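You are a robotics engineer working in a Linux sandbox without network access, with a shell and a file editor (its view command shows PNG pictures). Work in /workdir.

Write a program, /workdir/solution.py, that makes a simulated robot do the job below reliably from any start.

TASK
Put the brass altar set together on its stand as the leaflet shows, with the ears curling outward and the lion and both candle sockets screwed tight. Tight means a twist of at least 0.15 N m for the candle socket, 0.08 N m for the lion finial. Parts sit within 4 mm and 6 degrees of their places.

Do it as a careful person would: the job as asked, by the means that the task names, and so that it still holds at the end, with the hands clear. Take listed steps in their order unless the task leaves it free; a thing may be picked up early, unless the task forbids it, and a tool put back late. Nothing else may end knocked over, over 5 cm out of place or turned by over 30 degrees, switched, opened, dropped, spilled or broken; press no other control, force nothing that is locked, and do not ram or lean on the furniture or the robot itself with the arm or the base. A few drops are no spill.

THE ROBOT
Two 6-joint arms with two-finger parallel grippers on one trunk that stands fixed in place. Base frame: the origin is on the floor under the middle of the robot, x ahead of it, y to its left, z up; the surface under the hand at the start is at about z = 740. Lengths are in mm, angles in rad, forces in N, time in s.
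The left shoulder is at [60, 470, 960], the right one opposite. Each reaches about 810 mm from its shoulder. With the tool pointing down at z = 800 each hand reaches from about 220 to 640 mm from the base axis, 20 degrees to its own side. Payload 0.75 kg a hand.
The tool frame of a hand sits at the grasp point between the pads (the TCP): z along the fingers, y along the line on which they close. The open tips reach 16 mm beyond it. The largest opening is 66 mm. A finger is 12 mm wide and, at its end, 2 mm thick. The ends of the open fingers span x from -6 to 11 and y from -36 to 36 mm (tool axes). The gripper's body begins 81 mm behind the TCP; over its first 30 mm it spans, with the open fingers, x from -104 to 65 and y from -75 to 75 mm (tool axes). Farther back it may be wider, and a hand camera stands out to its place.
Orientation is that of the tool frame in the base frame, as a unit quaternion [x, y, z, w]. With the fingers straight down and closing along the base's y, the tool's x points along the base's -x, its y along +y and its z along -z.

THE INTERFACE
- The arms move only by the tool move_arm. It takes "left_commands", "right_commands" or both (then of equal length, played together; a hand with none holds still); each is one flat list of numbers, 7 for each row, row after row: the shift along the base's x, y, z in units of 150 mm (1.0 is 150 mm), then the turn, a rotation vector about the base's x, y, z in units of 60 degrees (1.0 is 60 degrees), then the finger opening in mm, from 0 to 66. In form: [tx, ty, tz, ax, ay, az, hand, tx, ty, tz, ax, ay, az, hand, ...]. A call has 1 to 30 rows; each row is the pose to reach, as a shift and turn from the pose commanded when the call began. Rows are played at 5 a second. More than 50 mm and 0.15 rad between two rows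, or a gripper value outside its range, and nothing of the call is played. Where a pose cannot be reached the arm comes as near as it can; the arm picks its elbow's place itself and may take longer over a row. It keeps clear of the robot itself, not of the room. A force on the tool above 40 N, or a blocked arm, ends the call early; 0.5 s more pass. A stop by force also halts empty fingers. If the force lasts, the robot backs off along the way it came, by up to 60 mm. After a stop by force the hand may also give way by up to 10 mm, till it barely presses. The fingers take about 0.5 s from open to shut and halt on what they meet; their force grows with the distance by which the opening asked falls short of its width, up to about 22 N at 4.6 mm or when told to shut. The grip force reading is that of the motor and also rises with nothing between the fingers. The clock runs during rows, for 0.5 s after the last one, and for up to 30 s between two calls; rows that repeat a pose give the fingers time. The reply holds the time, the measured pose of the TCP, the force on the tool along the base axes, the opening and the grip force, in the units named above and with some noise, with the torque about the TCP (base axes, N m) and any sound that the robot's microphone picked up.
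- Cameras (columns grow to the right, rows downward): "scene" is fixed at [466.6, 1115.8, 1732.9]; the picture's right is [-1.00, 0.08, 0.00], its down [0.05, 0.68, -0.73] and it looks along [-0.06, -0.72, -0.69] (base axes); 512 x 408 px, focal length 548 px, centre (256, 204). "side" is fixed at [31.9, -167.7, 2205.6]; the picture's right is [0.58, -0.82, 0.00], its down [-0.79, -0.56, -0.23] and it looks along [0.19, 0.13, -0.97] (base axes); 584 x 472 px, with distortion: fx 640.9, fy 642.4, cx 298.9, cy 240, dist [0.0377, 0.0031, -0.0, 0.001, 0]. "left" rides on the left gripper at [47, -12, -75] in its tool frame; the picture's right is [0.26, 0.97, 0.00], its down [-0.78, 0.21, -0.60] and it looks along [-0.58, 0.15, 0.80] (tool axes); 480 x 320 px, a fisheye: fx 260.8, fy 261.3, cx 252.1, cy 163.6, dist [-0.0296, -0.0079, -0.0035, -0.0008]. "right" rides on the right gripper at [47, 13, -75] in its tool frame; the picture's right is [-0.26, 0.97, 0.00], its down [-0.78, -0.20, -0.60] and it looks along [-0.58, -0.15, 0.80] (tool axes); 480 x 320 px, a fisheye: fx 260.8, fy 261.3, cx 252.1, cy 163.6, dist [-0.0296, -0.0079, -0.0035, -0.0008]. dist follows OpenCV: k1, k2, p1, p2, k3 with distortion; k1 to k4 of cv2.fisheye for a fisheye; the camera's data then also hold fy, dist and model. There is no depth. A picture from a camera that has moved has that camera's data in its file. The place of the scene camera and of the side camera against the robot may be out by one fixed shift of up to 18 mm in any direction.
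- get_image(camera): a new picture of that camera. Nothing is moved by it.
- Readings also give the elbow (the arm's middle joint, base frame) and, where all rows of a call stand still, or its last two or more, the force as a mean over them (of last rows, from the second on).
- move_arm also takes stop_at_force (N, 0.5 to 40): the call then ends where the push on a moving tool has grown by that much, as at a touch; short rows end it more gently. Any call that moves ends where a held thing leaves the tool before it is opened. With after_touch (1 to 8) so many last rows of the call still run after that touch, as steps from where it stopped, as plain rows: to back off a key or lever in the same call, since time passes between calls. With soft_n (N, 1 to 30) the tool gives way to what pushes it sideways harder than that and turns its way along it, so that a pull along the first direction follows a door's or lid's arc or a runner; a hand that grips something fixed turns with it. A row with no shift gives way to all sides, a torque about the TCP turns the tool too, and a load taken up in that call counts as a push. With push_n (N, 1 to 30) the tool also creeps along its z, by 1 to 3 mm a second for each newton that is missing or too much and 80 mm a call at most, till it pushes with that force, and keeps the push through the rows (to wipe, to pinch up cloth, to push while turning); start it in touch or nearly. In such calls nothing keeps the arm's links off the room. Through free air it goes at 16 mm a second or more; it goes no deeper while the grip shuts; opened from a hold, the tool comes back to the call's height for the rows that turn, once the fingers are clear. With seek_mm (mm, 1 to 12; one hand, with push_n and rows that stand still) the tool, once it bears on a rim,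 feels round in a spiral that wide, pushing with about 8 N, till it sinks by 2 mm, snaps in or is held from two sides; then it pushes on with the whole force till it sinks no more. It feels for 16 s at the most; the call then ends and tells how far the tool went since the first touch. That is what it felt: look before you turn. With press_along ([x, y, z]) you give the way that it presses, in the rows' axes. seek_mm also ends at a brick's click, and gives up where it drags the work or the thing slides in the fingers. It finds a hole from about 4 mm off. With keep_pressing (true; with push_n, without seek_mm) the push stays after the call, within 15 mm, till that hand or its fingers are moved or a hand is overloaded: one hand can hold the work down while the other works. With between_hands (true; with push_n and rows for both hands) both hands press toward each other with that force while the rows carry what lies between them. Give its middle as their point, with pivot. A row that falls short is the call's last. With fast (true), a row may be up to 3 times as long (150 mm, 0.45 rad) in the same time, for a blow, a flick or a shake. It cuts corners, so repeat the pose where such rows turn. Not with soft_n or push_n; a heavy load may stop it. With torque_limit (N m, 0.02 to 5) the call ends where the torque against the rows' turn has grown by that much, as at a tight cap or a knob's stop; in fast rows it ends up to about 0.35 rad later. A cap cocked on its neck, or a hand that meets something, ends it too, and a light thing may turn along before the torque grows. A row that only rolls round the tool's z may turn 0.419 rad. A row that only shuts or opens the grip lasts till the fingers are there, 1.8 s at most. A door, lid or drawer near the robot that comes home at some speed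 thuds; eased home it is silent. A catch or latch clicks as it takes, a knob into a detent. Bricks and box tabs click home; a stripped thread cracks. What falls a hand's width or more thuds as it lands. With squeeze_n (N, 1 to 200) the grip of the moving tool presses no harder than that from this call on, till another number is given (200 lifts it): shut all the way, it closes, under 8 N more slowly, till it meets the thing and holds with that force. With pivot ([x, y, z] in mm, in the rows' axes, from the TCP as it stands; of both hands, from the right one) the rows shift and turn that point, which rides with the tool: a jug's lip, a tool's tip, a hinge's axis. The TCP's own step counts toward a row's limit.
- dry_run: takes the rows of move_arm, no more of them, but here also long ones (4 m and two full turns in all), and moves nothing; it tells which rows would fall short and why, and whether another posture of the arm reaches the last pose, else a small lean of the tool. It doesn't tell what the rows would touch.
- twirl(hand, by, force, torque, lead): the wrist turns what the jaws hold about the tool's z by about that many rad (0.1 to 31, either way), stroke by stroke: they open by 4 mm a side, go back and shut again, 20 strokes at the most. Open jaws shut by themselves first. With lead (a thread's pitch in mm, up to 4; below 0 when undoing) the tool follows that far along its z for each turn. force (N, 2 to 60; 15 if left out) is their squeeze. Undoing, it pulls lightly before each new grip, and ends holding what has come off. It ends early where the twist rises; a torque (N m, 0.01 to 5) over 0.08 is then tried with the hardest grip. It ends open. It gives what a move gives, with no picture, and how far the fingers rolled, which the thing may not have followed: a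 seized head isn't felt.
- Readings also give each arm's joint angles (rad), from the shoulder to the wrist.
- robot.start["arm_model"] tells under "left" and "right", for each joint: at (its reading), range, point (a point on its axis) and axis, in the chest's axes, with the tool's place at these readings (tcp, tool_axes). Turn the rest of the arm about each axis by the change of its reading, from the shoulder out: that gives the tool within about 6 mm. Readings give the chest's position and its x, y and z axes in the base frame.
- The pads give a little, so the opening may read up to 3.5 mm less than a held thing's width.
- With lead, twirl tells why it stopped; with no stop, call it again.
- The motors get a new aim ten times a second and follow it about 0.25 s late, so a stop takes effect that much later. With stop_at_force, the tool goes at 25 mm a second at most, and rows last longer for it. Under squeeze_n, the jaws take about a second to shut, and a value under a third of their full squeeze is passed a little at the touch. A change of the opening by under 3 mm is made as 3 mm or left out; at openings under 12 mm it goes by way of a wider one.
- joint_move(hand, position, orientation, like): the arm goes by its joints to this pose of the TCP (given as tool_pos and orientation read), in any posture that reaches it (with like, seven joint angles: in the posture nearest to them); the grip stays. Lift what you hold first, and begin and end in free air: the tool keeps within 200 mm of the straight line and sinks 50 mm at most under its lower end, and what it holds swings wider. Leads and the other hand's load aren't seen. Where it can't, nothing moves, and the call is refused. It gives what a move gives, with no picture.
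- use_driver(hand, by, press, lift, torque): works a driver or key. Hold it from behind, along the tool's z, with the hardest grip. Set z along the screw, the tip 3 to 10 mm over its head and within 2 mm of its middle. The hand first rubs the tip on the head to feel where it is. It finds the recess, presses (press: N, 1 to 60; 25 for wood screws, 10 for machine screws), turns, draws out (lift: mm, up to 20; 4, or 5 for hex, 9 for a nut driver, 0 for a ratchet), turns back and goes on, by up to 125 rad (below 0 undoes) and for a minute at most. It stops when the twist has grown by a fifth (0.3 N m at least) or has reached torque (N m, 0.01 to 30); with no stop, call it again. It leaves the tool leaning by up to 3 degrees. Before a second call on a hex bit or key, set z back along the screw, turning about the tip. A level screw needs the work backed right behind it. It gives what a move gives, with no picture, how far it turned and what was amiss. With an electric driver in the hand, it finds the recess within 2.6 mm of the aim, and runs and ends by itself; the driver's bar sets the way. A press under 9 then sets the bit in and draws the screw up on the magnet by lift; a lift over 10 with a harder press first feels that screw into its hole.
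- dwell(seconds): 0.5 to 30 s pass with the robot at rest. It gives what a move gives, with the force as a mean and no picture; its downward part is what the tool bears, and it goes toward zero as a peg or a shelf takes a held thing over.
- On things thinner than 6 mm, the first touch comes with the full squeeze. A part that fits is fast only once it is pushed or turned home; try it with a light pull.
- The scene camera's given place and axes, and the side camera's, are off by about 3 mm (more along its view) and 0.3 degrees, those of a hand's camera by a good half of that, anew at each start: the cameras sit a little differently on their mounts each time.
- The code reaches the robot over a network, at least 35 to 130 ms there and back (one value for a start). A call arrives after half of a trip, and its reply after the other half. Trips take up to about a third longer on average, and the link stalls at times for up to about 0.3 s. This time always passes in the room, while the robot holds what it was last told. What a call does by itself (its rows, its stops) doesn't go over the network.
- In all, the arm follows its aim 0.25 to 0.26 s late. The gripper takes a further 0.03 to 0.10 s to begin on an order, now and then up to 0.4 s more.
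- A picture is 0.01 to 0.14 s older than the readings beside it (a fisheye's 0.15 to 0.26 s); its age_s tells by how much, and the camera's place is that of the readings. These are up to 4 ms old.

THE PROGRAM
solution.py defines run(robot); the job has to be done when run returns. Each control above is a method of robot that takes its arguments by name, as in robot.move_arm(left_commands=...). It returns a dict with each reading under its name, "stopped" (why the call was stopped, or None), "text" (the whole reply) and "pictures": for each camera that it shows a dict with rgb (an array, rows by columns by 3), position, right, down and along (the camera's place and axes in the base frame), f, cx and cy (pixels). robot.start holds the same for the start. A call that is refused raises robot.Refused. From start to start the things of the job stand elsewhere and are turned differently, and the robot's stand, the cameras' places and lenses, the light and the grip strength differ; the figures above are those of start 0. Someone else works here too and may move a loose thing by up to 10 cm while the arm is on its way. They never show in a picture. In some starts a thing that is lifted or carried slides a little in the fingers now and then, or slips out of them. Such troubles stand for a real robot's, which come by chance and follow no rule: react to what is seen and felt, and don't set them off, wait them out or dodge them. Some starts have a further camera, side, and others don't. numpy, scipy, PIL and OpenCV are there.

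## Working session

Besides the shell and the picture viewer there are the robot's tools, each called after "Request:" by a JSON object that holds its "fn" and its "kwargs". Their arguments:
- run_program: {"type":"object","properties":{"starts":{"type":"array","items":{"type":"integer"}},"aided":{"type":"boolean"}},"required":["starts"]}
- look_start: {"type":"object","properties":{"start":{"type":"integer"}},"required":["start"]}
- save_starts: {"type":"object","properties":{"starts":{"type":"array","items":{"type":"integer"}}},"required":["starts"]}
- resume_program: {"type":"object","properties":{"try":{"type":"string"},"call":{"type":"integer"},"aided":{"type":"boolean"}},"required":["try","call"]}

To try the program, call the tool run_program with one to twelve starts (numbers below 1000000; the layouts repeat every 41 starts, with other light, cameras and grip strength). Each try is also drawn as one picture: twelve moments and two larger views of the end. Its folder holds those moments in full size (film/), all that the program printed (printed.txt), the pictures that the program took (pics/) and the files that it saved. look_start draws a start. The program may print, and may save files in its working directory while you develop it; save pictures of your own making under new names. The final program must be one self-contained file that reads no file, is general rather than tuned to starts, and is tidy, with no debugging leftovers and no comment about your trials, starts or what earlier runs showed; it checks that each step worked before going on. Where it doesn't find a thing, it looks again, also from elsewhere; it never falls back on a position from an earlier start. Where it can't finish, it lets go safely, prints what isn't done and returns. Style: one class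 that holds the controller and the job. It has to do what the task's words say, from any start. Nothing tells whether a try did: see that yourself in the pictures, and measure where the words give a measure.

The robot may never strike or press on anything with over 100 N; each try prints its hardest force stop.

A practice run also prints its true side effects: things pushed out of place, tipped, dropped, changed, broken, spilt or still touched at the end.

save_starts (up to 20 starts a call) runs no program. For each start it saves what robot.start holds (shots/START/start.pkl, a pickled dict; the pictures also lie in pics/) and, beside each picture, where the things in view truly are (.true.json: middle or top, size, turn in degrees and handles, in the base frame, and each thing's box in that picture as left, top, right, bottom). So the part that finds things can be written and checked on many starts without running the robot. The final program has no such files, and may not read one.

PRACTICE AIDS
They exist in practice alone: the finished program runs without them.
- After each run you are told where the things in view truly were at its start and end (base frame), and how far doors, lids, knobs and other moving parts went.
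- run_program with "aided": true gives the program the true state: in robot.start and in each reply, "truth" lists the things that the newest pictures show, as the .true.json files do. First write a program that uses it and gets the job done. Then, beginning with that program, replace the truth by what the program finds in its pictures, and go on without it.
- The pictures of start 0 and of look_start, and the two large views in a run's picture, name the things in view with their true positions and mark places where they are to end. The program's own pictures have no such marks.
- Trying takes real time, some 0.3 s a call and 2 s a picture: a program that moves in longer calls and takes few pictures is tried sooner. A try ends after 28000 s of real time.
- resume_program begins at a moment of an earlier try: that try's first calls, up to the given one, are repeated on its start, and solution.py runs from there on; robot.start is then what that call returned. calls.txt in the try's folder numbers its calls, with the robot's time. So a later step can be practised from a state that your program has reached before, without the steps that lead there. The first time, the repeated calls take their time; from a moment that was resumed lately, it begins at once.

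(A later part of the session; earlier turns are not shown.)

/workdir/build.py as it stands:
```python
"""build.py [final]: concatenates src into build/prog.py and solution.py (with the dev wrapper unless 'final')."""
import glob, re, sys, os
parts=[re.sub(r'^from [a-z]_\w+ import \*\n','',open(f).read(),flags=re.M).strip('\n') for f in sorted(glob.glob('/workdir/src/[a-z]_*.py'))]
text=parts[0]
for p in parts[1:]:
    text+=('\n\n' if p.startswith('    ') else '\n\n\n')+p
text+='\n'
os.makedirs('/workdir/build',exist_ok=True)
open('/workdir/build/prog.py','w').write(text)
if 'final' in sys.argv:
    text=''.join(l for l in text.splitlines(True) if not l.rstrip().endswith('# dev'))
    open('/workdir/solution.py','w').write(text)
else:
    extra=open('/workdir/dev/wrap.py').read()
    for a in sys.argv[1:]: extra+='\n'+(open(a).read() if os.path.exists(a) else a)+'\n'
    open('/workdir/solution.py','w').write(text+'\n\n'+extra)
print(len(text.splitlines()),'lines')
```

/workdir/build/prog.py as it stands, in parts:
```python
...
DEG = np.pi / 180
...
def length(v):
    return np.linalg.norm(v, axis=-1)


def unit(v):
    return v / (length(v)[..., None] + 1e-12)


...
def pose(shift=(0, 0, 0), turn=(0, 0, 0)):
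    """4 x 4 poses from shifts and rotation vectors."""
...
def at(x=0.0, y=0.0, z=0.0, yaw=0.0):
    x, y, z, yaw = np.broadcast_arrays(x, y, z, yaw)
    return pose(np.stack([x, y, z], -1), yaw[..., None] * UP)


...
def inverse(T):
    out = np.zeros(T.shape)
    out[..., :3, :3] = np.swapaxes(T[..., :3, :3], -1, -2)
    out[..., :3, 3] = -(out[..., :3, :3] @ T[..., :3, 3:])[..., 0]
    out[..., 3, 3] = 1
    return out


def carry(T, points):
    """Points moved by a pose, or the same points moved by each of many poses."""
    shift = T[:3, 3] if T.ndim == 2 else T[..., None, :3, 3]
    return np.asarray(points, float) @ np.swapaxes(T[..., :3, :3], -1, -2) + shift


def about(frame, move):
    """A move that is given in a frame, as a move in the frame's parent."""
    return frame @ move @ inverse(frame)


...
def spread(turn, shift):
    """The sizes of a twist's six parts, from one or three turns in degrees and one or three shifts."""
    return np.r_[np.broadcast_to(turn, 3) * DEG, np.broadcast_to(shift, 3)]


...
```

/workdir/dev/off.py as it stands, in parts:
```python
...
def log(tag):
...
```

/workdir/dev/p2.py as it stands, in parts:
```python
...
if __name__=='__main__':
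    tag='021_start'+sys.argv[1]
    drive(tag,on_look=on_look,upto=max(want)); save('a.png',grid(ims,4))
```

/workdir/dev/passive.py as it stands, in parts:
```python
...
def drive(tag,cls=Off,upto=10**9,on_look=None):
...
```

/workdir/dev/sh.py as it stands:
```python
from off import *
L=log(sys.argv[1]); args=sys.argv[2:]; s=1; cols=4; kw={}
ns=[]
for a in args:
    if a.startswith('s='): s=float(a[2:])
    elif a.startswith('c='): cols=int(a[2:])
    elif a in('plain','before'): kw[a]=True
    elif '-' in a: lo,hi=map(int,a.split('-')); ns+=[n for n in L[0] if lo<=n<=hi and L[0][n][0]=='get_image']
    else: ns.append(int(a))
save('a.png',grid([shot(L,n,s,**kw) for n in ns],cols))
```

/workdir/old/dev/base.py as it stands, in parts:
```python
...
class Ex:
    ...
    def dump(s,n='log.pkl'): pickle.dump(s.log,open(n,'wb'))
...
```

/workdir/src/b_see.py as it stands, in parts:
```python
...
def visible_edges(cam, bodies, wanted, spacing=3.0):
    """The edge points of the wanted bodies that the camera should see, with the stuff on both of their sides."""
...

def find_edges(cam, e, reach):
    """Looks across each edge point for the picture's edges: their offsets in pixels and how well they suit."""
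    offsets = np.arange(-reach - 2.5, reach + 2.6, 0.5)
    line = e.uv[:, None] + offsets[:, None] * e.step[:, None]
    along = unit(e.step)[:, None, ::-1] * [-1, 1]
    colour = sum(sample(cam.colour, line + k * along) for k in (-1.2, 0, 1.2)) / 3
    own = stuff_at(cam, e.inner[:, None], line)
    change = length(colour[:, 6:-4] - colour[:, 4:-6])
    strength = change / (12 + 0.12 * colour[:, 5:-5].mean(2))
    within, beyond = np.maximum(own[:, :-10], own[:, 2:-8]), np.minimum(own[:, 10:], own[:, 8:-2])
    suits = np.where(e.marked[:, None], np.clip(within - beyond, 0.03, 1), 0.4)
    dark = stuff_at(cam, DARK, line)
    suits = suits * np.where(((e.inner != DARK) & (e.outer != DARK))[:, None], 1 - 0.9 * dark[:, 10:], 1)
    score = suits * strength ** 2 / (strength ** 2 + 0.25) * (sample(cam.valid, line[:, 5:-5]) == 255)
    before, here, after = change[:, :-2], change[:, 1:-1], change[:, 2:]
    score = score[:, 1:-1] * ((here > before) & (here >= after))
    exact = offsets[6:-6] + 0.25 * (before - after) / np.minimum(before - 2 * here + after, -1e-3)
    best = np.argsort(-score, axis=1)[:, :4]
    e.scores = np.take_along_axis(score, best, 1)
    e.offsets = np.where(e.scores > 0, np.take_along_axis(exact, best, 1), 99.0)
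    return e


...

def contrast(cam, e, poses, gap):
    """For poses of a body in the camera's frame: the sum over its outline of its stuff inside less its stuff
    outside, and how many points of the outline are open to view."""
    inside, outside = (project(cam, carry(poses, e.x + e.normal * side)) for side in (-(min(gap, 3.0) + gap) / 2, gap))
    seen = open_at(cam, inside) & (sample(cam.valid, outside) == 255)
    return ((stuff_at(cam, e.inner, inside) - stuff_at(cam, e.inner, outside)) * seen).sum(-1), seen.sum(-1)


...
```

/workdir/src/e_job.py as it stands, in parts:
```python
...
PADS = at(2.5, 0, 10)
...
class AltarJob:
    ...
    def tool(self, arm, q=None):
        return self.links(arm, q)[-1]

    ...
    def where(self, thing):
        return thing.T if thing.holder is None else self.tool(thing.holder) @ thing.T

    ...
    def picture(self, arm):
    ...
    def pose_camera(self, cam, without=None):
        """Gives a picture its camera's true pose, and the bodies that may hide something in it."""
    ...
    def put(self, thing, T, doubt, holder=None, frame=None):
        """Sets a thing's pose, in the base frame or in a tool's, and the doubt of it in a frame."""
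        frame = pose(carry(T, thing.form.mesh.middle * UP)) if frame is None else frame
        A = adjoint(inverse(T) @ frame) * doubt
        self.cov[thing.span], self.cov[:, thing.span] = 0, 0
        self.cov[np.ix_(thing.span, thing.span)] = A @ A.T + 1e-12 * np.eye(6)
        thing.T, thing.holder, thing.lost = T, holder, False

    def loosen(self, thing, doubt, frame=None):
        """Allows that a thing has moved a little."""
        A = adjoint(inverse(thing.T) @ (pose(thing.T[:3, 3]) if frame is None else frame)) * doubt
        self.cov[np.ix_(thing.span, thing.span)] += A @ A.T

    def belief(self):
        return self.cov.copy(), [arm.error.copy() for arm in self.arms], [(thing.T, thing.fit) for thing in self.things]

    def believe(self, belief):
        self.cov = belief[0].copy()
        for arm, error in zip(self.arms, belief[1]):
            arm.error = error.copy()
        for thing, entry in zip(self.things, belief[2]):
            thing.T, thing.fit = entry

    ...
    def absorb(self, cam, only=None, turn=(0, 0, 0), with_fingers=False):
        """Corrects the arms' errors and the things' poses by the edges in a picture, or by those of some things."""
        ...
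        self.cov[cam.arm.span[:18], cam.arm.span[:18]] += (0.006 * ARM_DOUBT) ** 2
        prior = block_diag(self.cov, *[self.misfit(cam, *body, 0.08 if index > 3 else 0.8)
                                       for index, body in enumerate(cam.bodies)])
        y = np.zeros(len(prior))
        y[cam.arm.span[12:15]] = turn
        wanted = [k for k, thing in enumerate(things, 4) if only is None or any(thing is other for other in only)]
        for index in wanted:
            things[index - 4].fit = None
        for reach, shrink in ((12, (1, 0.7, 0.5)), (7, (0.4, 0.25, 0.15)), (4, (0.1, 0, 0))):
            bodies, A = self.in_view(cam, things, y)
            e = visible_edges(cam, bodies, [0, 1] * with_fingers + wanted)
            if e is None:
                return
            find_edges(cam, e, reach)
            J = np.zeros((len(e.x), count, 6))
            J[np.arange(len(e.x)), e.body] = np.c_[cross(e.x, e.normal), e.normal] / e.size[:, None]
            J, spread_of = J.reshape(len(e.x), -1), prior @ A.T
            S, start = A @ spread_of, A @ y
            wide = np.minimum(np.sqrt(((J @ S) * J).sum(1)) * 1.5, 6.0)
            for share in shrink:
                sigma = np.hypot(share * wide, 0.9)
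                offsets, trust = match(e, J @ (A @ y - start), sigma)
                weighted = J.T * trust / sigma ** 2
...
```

View /workdir/v/a.png

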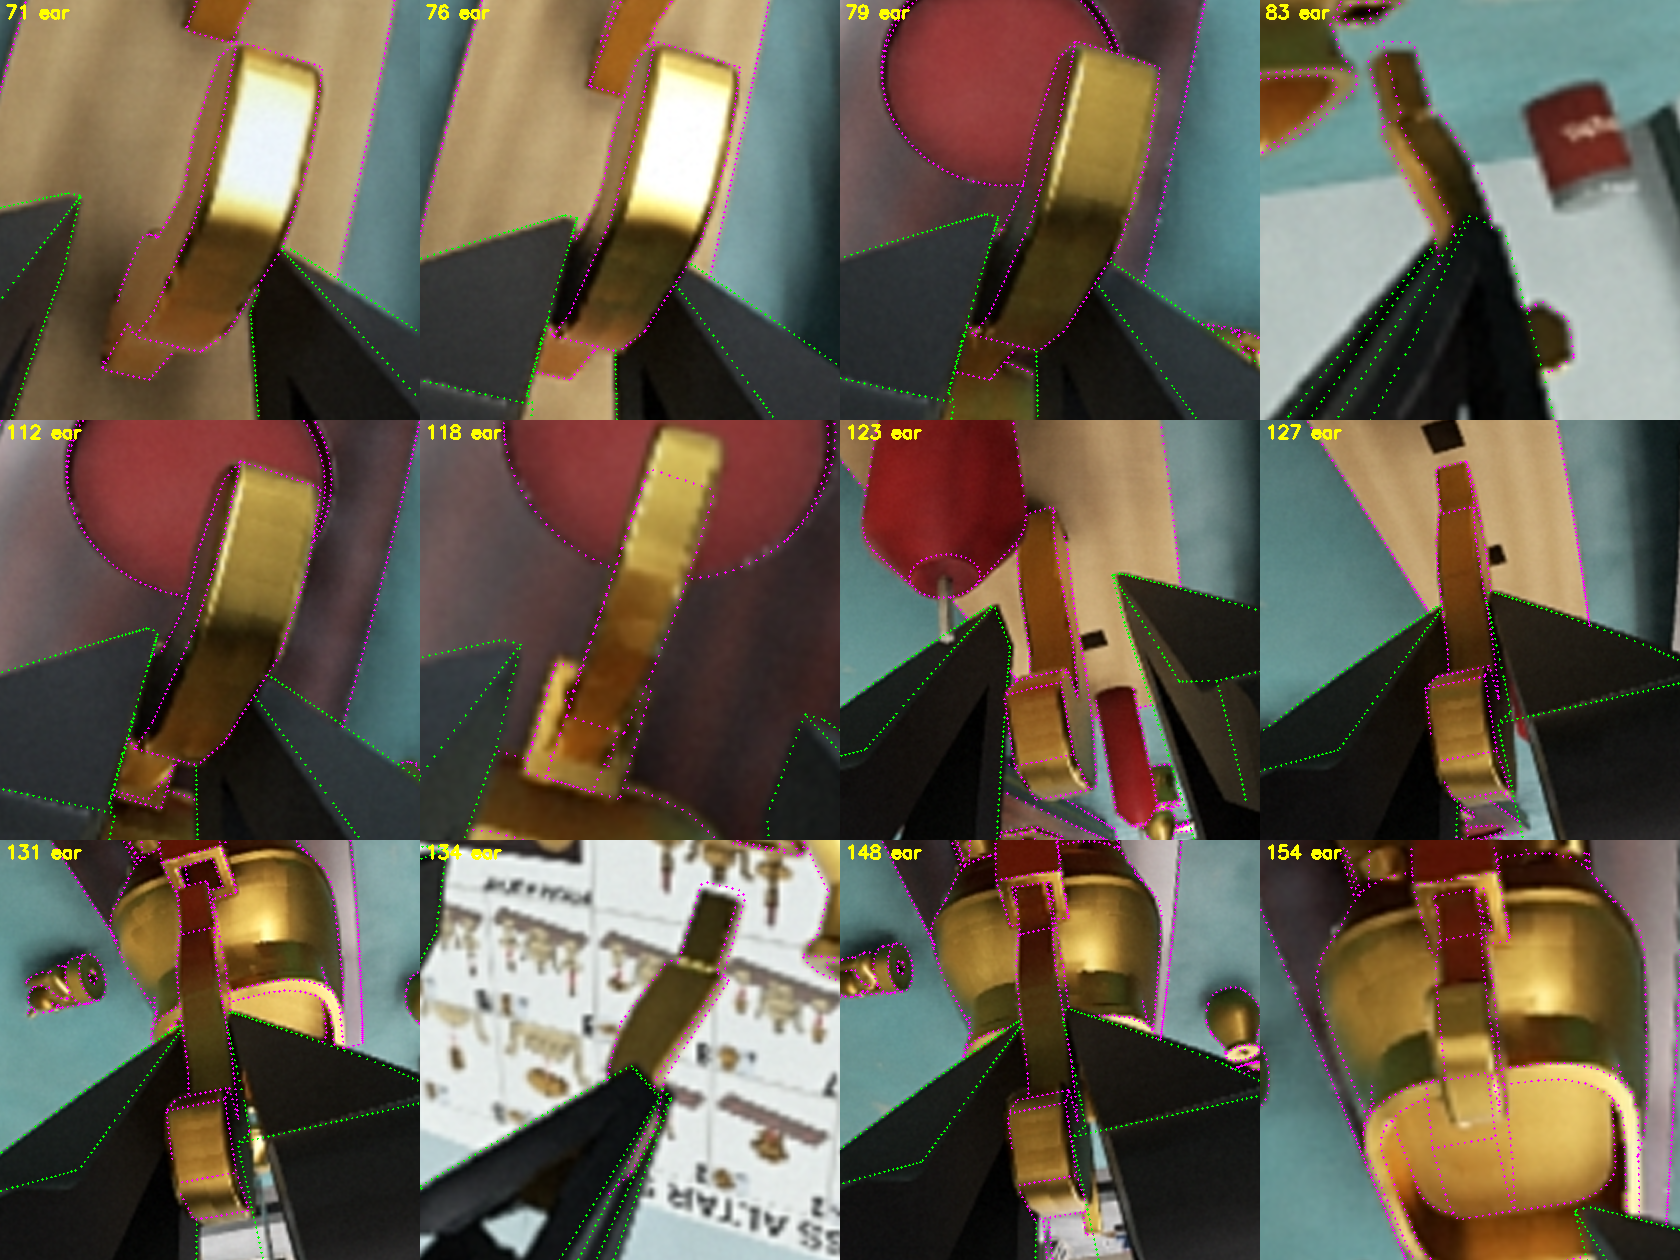

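```bash
cd /workdir && cp -r src old/src5 && python - <<'EOF'
import re
p='/workdir/src/b_see.py'; s=open(p).read()
s=s.replace('''def find_edges(cam, e, reach):
    """Looks across each edge point for the picture's edges: their offsets in pixels and how well they suit."""''','''def find_edges(cam, e, reach, lenient):
    """Looks across each edge point for the picture's edges: their offsets in pixels and how well they suit.
    An edge between other colours than were expected still counts by the lenient share."""''')
s=s.replace("np.clip(within - beyond, 0.03, 1), 0.4)","np.clip(within - beyond, lenient, 1), max(lenient, 0.4))")
s=s.replace('''def contrast(cam, e, poses, gap):''','''def support(cam, shape, T, lenient=0.3):
    """For each edge point of a mesh at a pose: the log odds that the picture has its edge there, against chance."""
    e = visible_edges(cam, [(shape, inverse(cam.T) @ T)] + cam.bodies, [0], 2.0)
    if e is None:
        return np.zeros(0)
    find_edges(cam, e, 8, lenient)
    near = (e.scores * np.exp(-0.5 * (e.offsets / 0.9) ** 2)).max(1)
    return np.log((near + 0.08) / (0.14 * e.scores.sum(1) + 0.08))


def contrast(cam, e, poses, gap):''')
open(p,'w').write(s)
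p='/workdir/src/e_job.py'; s=open(p).read()
s=s.replace('''        for reach, shrink in ((12, (1, 0.7, 0.5)), (7, (0.4, 0.25, 0.15)), (4, (0.1, 0, 0))):''','''        for reach, lenient, shrink in ((12, 0.05, (1, 0.7, 0.5)), (7, 0.15, (0.4, 0.25, 0.15)), (4, 0.3, (0.1, 0, 0))):''')
s=s.replace("find_edges(cam, e, reach)\n","find_edges(cam, e, reach, lenient)\n")
open(p,'w').write(s)
EOF
python build.py && cat > dev/p3.py <<'EOF'
from passive import *
rows=[]; rng=np.random.default_rng(0); LEN=(0.03,0.3,1.0)
def score(job,cam,thing):
    job.pose_camera(cam,thing); return [support(cam,thing.form.mesh,job.where(thing),l) for l in LEN]
def test(job,cam,thing,T0,truthT):
    before=job.belief(); thing.T=T0; down=-job.tool(thing.holder)[2,:3]*[1,0,1]; down=unit(down)
    stay=score(job,cam,thing); out=[]
    starts=[pose(d*down)@T0 for d in (0,3,6,9)]+[about(PADS,pose(turn=(0,a*DEG,0)))@T0 for a in(-12,-6,6,12)]
    V=thing.form.balls[:,:3]
    for T in starts:
        job.believe(before); job.put(thing,T,spread((0.4,2.5,0.6),(1.2,0.2,1.2)),thing.holder,PADS); job.absorb(cam,[thing])
        s=score(job,cam,thing)
        out.append([(a.sum()-b.sum())/max(len(a),len(b),20) for a,b in zip(s,stay)]+[length(carry(thing.T,V)-carry(truthT,V)).max(),length(carry(thing.T,V)-carry(T0,V)).max()])
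    job.believe(before); return np.array(out)
def on_look(job,arm,thing,reach,also,fn,line):
    cam=job.picture(arm); job.absorb(cam,[o for o in job.things if o is not thing])
    if thing is None or thing.lost: return cam
    frame=PADS if thing.holder else pose(thing.T[:3,3])
    real=job.robot.count==50 and tag.endswith('2')
    if real: thing.T=at(z=6)@thing.T
    if thing.holder is arm and fn!='pick' and not real and rng.random()<0.6:
        T=thing.T; down=unit(-job.tool(arm)[2,:3]*[1,0,1]); d=rng.uniform(3,8); a=rng.choice([-1,1])*rng.uniform(5,12)
        rows.append((job.robot.count,thing.kind,fn,d,a,test(job,cam,thing,T,T),test(job,cam,thing,pose(-d*down)@T,T),test(job,cam,thing,about(PADS,pose(turn=(0,a*DEG,0)))@T,T)))
    elif thing.holder is not arm or fn=='pick' or real:
        job.loosen(thing,0.05*reach,frame); job.absorb(cam,[thing])
    return cam
tag='021_start'+sys.argv[1]
drive(tag,on_look=on_look,upto=800)
pickle.dump(rows,open(f'/workdir/snap/p3_{sys.argv[1]}.pkl','wb'))
EOF
cat > dev/p3s.py <<'EOF'
import pickle,glob,numpy as np
np.set_printoptions(precision=2,suppress=True,linewidth=200)
R=[(f[-5],)+r for f in sorted(glob.glob('/workdir/snap/p3_*.pkl')) for r in pickle.load(open(f,'rb'))]
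for l in range(3):
  print('lenient',l)
  for k in 'burner ear lid lion foot baluster catcher sleeve socket candle'.split():
    rs=[r for r in R if r[2]==k]; out=f'{k:8s} n={len(rs):3d}'
    if not rs: continue
    B=[np.array([r[j][r[j][:,l].argmax()] for r in rs]) for j in(6,7,8)]
    print(out,'false gain',np.percentile(B[0][:,l],[50,90,100]),'err',np.percentile(B[0][:,3],[50,90,100]).round(1),'| slide gain',np.percentile(B[1][:,l],[0,10,50]),'err',np.percentile(B[1][:,3],[50,90]).round(1),'| turn',np.percentile(B[2][:,l],[0,10,50]),'err',np.percentile(B[2][:,3],[50,90]).round(1))
EOF
cd dev && export OMP_NUM_THREADS=1 && time (echo 2 4 0 3 6 7 | tr ' ' '\n' | xargs -P2 -I{} python p3.py {}) && python p3s.py
```

```text
1838 lines
lenient 0
burner   n= 10 false gain [0.1  0.42 0.72] err [1.1 2.8 9.3] | slide gain [0.6  0.67 0.83] err [1.2 3. ] | turn [0.57 0.59 0.66] err [1.  2.8]
ear      n= 39 false gain [0.11 0.21 0.27] err [ 1.6  5.5 11.9] | slide gain [0.09 0.16 0.36] err [1.6 3.4] | turn [0.13 0.24 0.4 ] err [1.6 4.6]
lid      n= 25 false gain [0.08 0.29 0.7 ] err [0.5 1.2 2.1] | slide gain [0.33 0.61 1.16] err [0.6 2. ] | turn [0.53 0.62 1.1 ] err [0.5 1.5]
lion     n=  6 false gain [0.04 0.13 0.15] err [0.8 1.6 1.6] | slide gain [0.41 0.43 0.51] err [0.8 1.4] | turn [0.39 0.4  0.45] err [0.3 1.4]
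foot     n= 12 false gain [0.07 0.13 0.23] err [1.4 2.1 2.7] | slide gain [0.21 0.24 0.31] err [1.4 2.6] | turn [0.64 0.65 0.72] err [1.3 2.2]
baluster n=  9 false gain [0.11 0.32 0.45] err [1.2 1.7 2. ] | slide gain [0.68 0.84 0.98] err [1.4 1.7] | turn [0.61 0.63 1.  ] err [1.1 1.7]
catcher  n= 12 false gain [0.16 0.67 0.74] err [1.1 4.1 4.2] | slide gain [0.88 0.9  1.16] err [1.4 4.5] | turn [0.65 0.74 1.05] err [1.1 4.1]
sleeve   n=  8 false gain [0.02 0.05 0.05] err [0.2 0.4 0.4] | slide gain [0.92 0.94 1.02] err [0.3 0.6] | turn [0.76 0.78 0.91] err [0.2 0.4]
socket   n=  5 false gain [0.02 0.08 0.11] err [0.3 0.7 0.8] | slide gain [0.94 0.97 1.03] err [0.6 0.8] | turn [0.79 0.82 0.91] err [0.3 0.6]
candle   n=  3 false gain [0.04 0.05 0.05] err [0.7 1.1 1.2] | slide gain [0.05 0.07 0.13] err [1.4 1.7] | turn [0.26 0.28 0.37] err [0.7 1.1]
lenient 1
burner   n= 10 false gain [0.1  0.42 0.71] err [1.1 2.8 9.3] | slide gain [0.58 0.65 0.82] err [1. 3.] | turn [0.55 0.56 0.66] err [1.  2.8]
ear      n= 39 false gain [0.09 0.21 0.34] err [ 1.6  5.5 11.9] | slide gain [0.13 0.18 0.36] err [1.5 3.3] | turn [0.15 0.25 0.44] err [1.4 4.6]
lid      n= 25 false gain [0.09 0.3  0.69] err [0.6 1.7 4.9] | slide gain [0.34 0.62 1.16] err [0.6 1.9] | turn [0.51 0.63 1.08] err [0.5 1.5]
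lion     n=  6 false gain [0.04 0.13 0.16] err [0.8 1.6 1.6] | slide gain [0.39 0.41 0.51] err [0.8 1.4] | turn [0.38 0.4  0.46] err [0.3 1.3]
foot     n= 12 false gain [0.07 0.13 0.22] err [1.4 2.1 2.7] | slide gain [0.21 0.24 0.32] err [1.4 2.8] | turn [0.61 0.63 0.69] err [1.3 2.2]
baluster n=  9 false gain [0.11 0.32 0.44] err [1.2 1.7 2. ] | slide gain [0.69 0.83 0.96] err [1.3 1.7] | turn [0.57 0.6  1.01] err [1.1 1.7]
catcher  n= 12 false gain [0.17 0.64 0.71] err [1.1 4.1 4.2] | slide gain [0.88 0.9  1.13] err [1.4 4.5] | turn [0.64 0.76 1.04] err [1.1 4.1]
sleeve   n=  8 false gain [0.02 0.04 0.05] err [0.2 0.4 0.4] | slide gain [0.9  0.94 1.02] err [0.3 0.6] | turn [0.73 0.78 0.89] err [0.2 0.4]
socket   n=  5 false gain [0.02 0.09 0.12] err [0.3 0.7 0.8] | slide gain [0.95 0.96 0.99] err [0.6 0.8] | turn [0.78 0.81 0.87] err [0.3 0.6]
candle   n=  3 false gain [0.04 0.06 0.07] err [0.7 1.1 1.2] | slide gain [0.16 0.2  0.33] err [1.4 4.1] | turn [0.49 0.51 0.58] err [0.7 1.1]
lenient 2
burner   n= 10 false gain [0.12 0.5  0.93] err [1.1 2.8 9.3] | slide gain [0.72 0.77 1.  ] err [1.2 3. ] | turn [0.59 0.65 0.81] err [1.  2.8]
ear      n= 39 false gain [0.1  0.23 0.43] err [ 1.6  5.5 11.9] | slide gain [0.12 0.2  0.42] err [1.5 3.3] | turn [0.15 0.26 0.5 ] err [1.6 6.6]
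lid      n= 25 false gain [0.1  0.37 0.74] err [0.6 1.7 4.9] | slide gain [0.42 0.77 1.24] err [0.6 2.6] | turn [0.52 0.73 1.13] err [0.5 1.5]
lion     n=  6 false gain [0.05 0.13 0.18] err [0.8 1.6 1.6] | slide gain [0.5  0.51 0.63] err [0.7 1.4] | turn [0.49 0.51 0.55] err [0.3 1.3]
foot     n= 12 false gain [0.07 0.15 0.27] err [1.4 2.1 2.7] | slide gain [0.22 0.26 0.33] err [1.4 2.8] | turn [0.67 0.68 0.79] err [1.3 2.2]
baluster n=  9 false gain [0.12 0.34 0.49] err [1.2 1.7 2. ] | slide gain [0.95 1.06 1.27] err [1.  1.8] | turn [0.67 0.71 1.23] err [1.1 1.7]
catcher  n= 12 false gain [0.2  0.67 0.75] err [1.1 4.1 4.2] | slide gain [1.05 1.08 1.21] err [1.4 4.5] | turn [0.7  0.93 1.09] err [1.1 4.1]
sleeve   n=  8 false gain [0.03 0.05 0.06] err [0.2 0.4 0.4] | slide gain [1.08 1.12 1.26] err [0.3 0.5] | turn [0.89 0.92 1.12] err [0.3 0.4]
socket   n=  5 false gain [0.03 0.1  0.14] err [0.3 0.7 0.8] | slide gain [1.11 1.11 1.13] err [0.6 0.8] | turn [0.97 0.97 1.  ] err [0.3 0.6]
candle   n=  3 false gain [0.06 0.08 0.08] err [0.7 1.1 1.2] | slide gain [0.26 0.31 0.55] err [1.4 4.1] | turn [0.72 0.75 0.83] err [0.7 1.1]
real	3m11.206s
user	5m51.828s
sys	0m0.800s
```

```bash
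cd /workdir/dev && python - <<'EOF'
import pickle,glob,numpy as np
np.set_printoptions(precision=2,suppress=True,linewidth=200)
R=[(f[-5],)+r for f in sorted(glob.glob('/workdir/snap/p3_*.pkl')) for r in pickle.load(open(f,'rb'))]
for r in R:
    b=r[6][r[6][:,1].argmax()]
    if b[1]>0.17 or b[3]>2.5: print(r[:4],'best',r[6][:,1].argmax(),b[[1,3]],'first',r[6][0,[1,3]])
EOF
```

```text
('0', 74, 'burner', 'align') best 5 [0.3  1.37] first [0.3  1.72]
('0', 76, 'burner', 'place') best 5 [0.38 2.03] first [0.38 2.28]
('0', 137, 'ear', 'hand_over') best 7 [ 0.13 11.2 ] first [0.11 3.33]
('0', 143, 'ear', 'align') best 0 [0.34 3.05] first [0.34 3.05]
('0', 151, 'ear', 'align') best 0 [0.21 1.57] first [0.21 1.57]
('0', 153, 'ear', 'place') best 6 [0.19 3.74] first [0.17 1.26]
('0', 186, 'lid', 'align') best 0 [0.17 1.3 ] first [0.17 1.3 ]
('0', 189, 'lid', 'place') best 2 [0.35 2.12] first [0.34 2.77]
('2', 90, 'ear', 'place') best 0 [0.07 2.87] first [0.07 2.87]
('2', 333, 'foot', 'place') best 0 [0.09 2.74] first [0.09 2.74]
('2', 354, 'baluster', 'align') best 0 [0.25 1.19] first [0.25 1.19]
('2', 358, 'baluster', 'place') best 0 [0.44 1.62] first [0.44 1.62]
('2', 414, 'catcher', 'align') best 6 [0.26 1.25] first [0.26 1.3 ]
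('2', 446, 'catcher', 'place') best 6 [0.26 1.27] first [0.26 1.28]
('3', 87, 'ear', 'align') best 4 [0.08 6.16] first [0.06 2.75]
('3', 91, 'ear', 'align') best 4 [0.11 5.36] first [0.05 2.44]
('3', 95, 'ear', 'align') best 5 [0.06 4.32] first [0.03 2.42]
('3', 110, 'ear', 'align') best 0 [0.1 2.8] first [0.1 2.8]
('3', 142, 'ear', 'align') best 1 [0.09 3.66] first [0.07 1.77]
('3', 166, 'ear', 'align') best 3 [ 0.24 11.83] first [0.04 2.68]
('3', 168, 'ear', 'align') best 3 [ 0.2  11.91] first [0.08 2.73]
('3', 254, 'lid', 'align') best 7 [0.69 2.03] first [0.66 3.11]
('4', 149, 'lid', 'align') best 4 [0.11 4.88] first [0.1  0.39]
('4', 458, 'foot', 'align') best 1 [0.22 1.5 ] first [0.2  1.11]
('4', 486, 'baluster', 'place') best 6 [0.29 1.36] first [0.27 1.28]
('4', 518, 'baluster', 'place') best 0 [0.23 2.  ] first [0.23 2.  ]
('4', 542, 'catcher', 'align') best 6 [0.42 3.49] first [0.41 3.6 ]
('4', 546, 'catcher', 'align') best 6 [0.59 4.07] first [0.57 4.21]
('4', 550, 'catcher', 'align') best 6 [0.65 4.22] first [0.63 4.4 ]
('4', 552, 'catcher', 'place') best 6 [0.71 4.14] first [0.68 4.26]
('6', 93, 'ear', 'align') best 1 [0.11 3.18] first [0.1  0.69]
('6', 126, 'ear', 'align') best 1 [0.11 4.65] first [0.1  3.19]
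('6', 166, 'lid', 'align') best 6 [0.18 0.84] first [0.17 1.09]
('6', 168, 'lid', 'align') best 0 [0.22 1.14] first [0.22 1.14]
('6', 175, 'lid', 'align') best 6 [0.49 1.03] first [0.49 1.  ]
('7', 57, 'burner', 'align') best 5 [0.71 9.33] first [0.44 7.07]
('7', 130, 'ear', 'align') best 6 [0.16 3.68] first [0.13 0.86]
('7', 143, 'ear', 'align') best 0 [0.24 1.63] first [0.24 1.63]
('7', 149, 'ear', 'align') best 0 [0.21 1.17] first [0.21 1.17]
```

```bash
cd /workdir/dev && export OMP_NUM_THREADS=1 && python sh.py 021_start2 790 794 796 798 803 805 807 817 s=0.9 c=4
```

```text
(no output)
```

View /workdir/v/a.png

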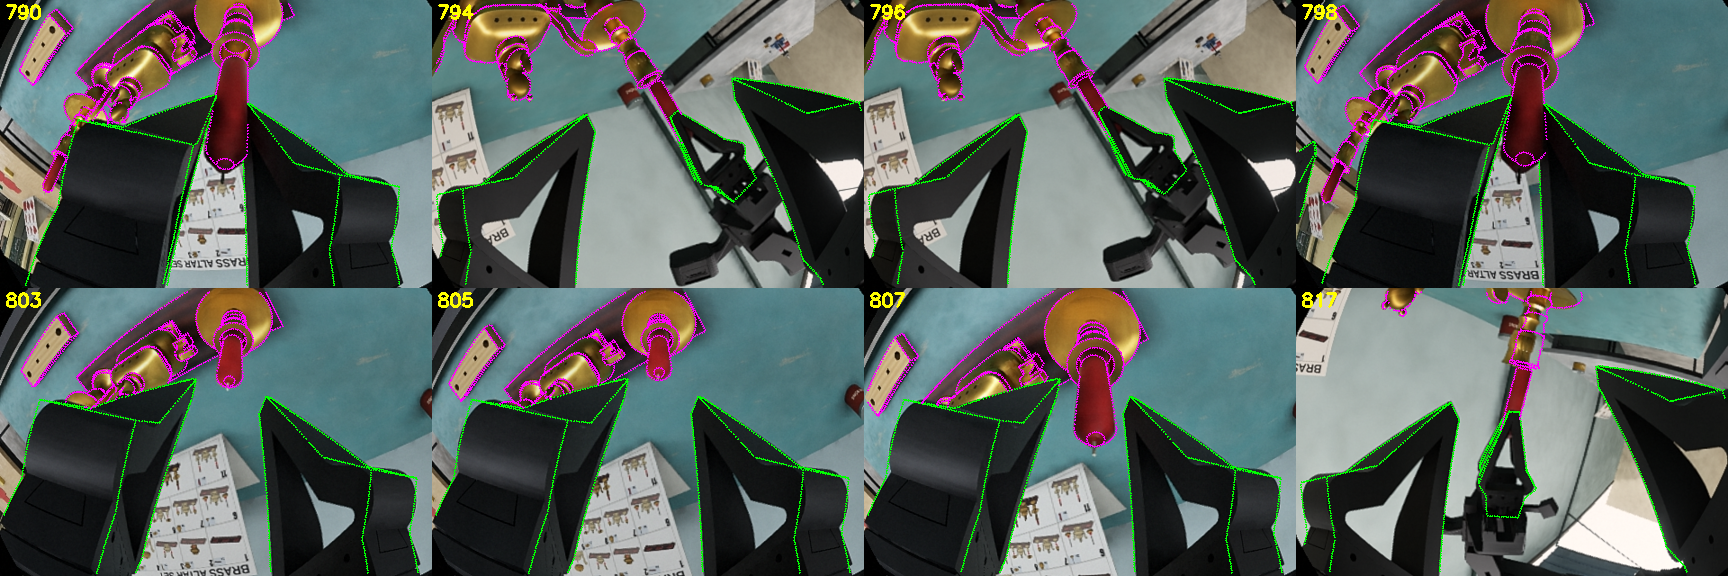

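```bash
cd /workdir && tail -1 runs/021_start2/printed.txt; tail -1 runs/021_start4/printed.txt; tail -1 runs/021_start0/printed.txt; awk '/^== 531/,/^== 754/' runs/021_start2/printed.txt | grep "turned\|stroke\|screw\|tight" | sed -E 's/ M \[.*\] F \[[^]]* ([-0-9.]+) *\]/ Fz \1/; s/ gap.* z / z /; s/ yaw.*total/ total/; s/^\[[0-9]+\] //; s/turned //; s/twist //' | tr '\n' '|' | sed 's/stroke/\nstroke/g; s/screw/\nscrew/g' | cut -c1-900; echo; grep -h "stopped:" runs/021_start[047]/printed.txt | grep -v torque | cut -c1-140; grep -h "screw\|tight" runs/021_start4/printed.txt
```

```text
wall 3888 in calls 3764
wall 1465 in calls 1380
wall 454 in calls 386

screw left pitch 0.0 span 335|180 0.02 Fz 4.4 z 30.1|335 -0.03 Fz 8.4 z 29.3|
stroke off [ 0.28 -0.33  5.19] total 335 fit 0.88|70 -0.17 Fz 1.2 z 28.3|73 -0.0 Fz 3.8 z 28.2|76 -0.02 Fz 3.8 z 28.1|79 0.01 Fz 7.8 z 28.0|259 0.05 Fz 11.5 z 27.4|335 0.01 Fz 9.5 z 27.2|
stroke off [-0.08 -0.23  4.32] total 670 fit 0.87|180 0.01 Fz 3.4 z 27.8|335 -0.04 Fz 6. z 27.3|
stroke off [-0.13 -0.03  3.48] total 1004 fit 0.88|180 -0.06 Fz 3. z 29.1|335 -0.04 Fz 8.4 z 27.8|
stroke off [-0.17  0.05  2.51] total 1339 fit 0.89|131 -0.17 Fz 0.4 z 27.9|134 0.07 Fz 2.5 z 27.8|136 0.12 Fz 4. z 27.8|139 0.14 Fz 6. z 27.8|141 0.16 Fz 6.3 z 27.8|144 0.17 Fz 7.3 z 27.7|146 0.2 Fz 7.5 z 27.7|149 0.18 Fz 6.6 z 27.8|151 0.19 Fz 5.6 z 27.7|153 0.18 Fz 6.7 z 27.8|156 0.2 Fz 10.1 z 27.7|159 0.11 Fz 4.9 z 27.8|161 0.13 Fz 10.2 z 27.5|164 0.25 Fz 11.8 z 27.8|166 0.09 Fz 6.4 z 27.7|169 0.15 Fz 8.4 z 27.7|171 0.18 Fz 9.7 z 27.8|174 0.09 Fz 7.1 z 27.8|176 0.16 Fz 8.1 z 27.8|179 0.13 Fz 5.7 z 27.8|181 0.14 Fz 7.6 z 27.8|183 0.21 Fz 6.8 z 27.8|185 0.26 Fz 10.5 z 27.8|188 0.26 Fz 8.1 z 28.0|190 0.15 Fz 8.5 z 28.0|192 0.14 Fz 6.3 z 28.0|195 0.16 Fz 8.2 z 28.0|197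 0.26 Fz 6.7 z 28.0|199 0.23 Fz 8.6 z 27.9|201 0.31 Fz 8.3 z 28.0|tight 0.31 total 1541 off [ 0.01 -0.28  2.11] yaw 121|
screw right pitch 15.0 span 160|160 -0.01 Fz 2. z 30.2|
stroke off [ 0.22 -0.48  4.97] total 160 fit 0.73|98 -0.16 Fz 0.6 z 29.7|101 0.05 Fz 7.7 z 29.8|104 0.01 Fz 7.6 z 29.4|107 -0.0 Fz 11.9 z 29.5|159 -0.03 Fz 6. z 29.2|
stroke off [ 0.26 -1.02  4.75] total 319 fit 0.67|20 -0.12 Fz -0.3 z 29.3|23 -0.04 Fz 10. z 29.1|26 -0.02 Fz 10.3 z 29.3|28 0.03 Fz 9.8 z 29.2|159 0.06 Fz 7. z 28.6|
stroke off [-0.24  0.03  4.55] total 478 fit 0.65|160 0.0 Fz 3.2 z 29.5|
stroke off [-0.38  0.32  4.24] total 638 fit 0.76|144 -0.13 Fz 6.1 z 28.4|147 0.0 Fz 9.7 z 28.5|150 -0.03 Fz 5.9 z 28.3|153 -0.04 Fz 5. z 28.0|159 -0.02 Fz 6.5 z 28.1|
stroke off [-0.53 -0.24  3.82] total 797 fit 0.77|159 -0.16 Fz 1.7 z 27.9|
stroke off [-0.54 -0.56  3.35] total 956 fit 0.65|124 -0.12 Fz 3.9 z 27.7|127 -0.05 Fz 4.9 z 27.7|130 0.02 Fz 6.2 z 27.8|133 -0.02 Fz 6.1 z 28.1|160 0.0 Fz 5.6 z 27.8|
stroke off [-0.44 -1.81  2.8 ] total 1116 fit 0.62|160 -0.0 Fz 2.1 z 28.7|
stroke off [-0.29 -2.18  2.46] total 1276 fit 0.8|93 -0.15 Fz -0.1 z 28.6|96 -0.01 Fz 6.2 z 28.1|98 0.02 Fz 6.1 z 28.0|102 0.03 Fz 6.9 z 28.0|160 -0.03 Fz 5.6 z 27.4|
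stroke off [-0.37 -2.46  2.09] total 1436 fit 0.62|17 -0.11 Fz -0.7 z 28.4|20 0.03 Fz 9.8 z 28.2|23 0.09 Fz 9.9 z 28.0|26 0.08 Fz 9.3 z 27.9|29 0.15 Fz 9.3 z 27.9|31 0.18 Fz 10. z 27.9|34 0.18 Fz 10.3 z 28.1|36 0.23 Fz 8.1 z 28.2|39 0.2 Fz 8.8 z 28.1|41 0.24 Fz 9.5 z 28.2|44 0.17 Fz 8.1 z 28.3|46 0.16 Fz 10.4 z 28.2|49 0.23 Fz 11.1 z 28.4|51 0.25 Fz 9.2 z 28.5|53 0.23 Fz 8.4 z 28.4|56 0.22 Fz 10.1 z 28.7|58 0.25 Fz 8. z 28.7|61 0.29 Fz 6.6 z 28.8|tight 0.29 total 1496 off [-1.34 -0.28  1.96] yaw -15|

[111] stopped: , approached as far as the arm can: row 3 (row 3: the arm can't take that pose from this p
[588] stopped: , approached as far as the arm can: row 9 (row 9: the arm would meet the robot's body; sho
[50] stopped: stopped in row 4 (left hand): the force on the tool passed its limit at 40 N (the readings
[51] stopped: stopped in row 6 (left hand): the force on the tool passed its limit at 40 N (the readings
[227] stopped: , approached as far as the arm can: row 9 (row 9: joint 5 at its end (1 is at the shoulder
[189] screw left pitch 15.0 span 145
[404] tight 0.23 total 1971 off [0.03 0.15 0.99] yaw -130
```

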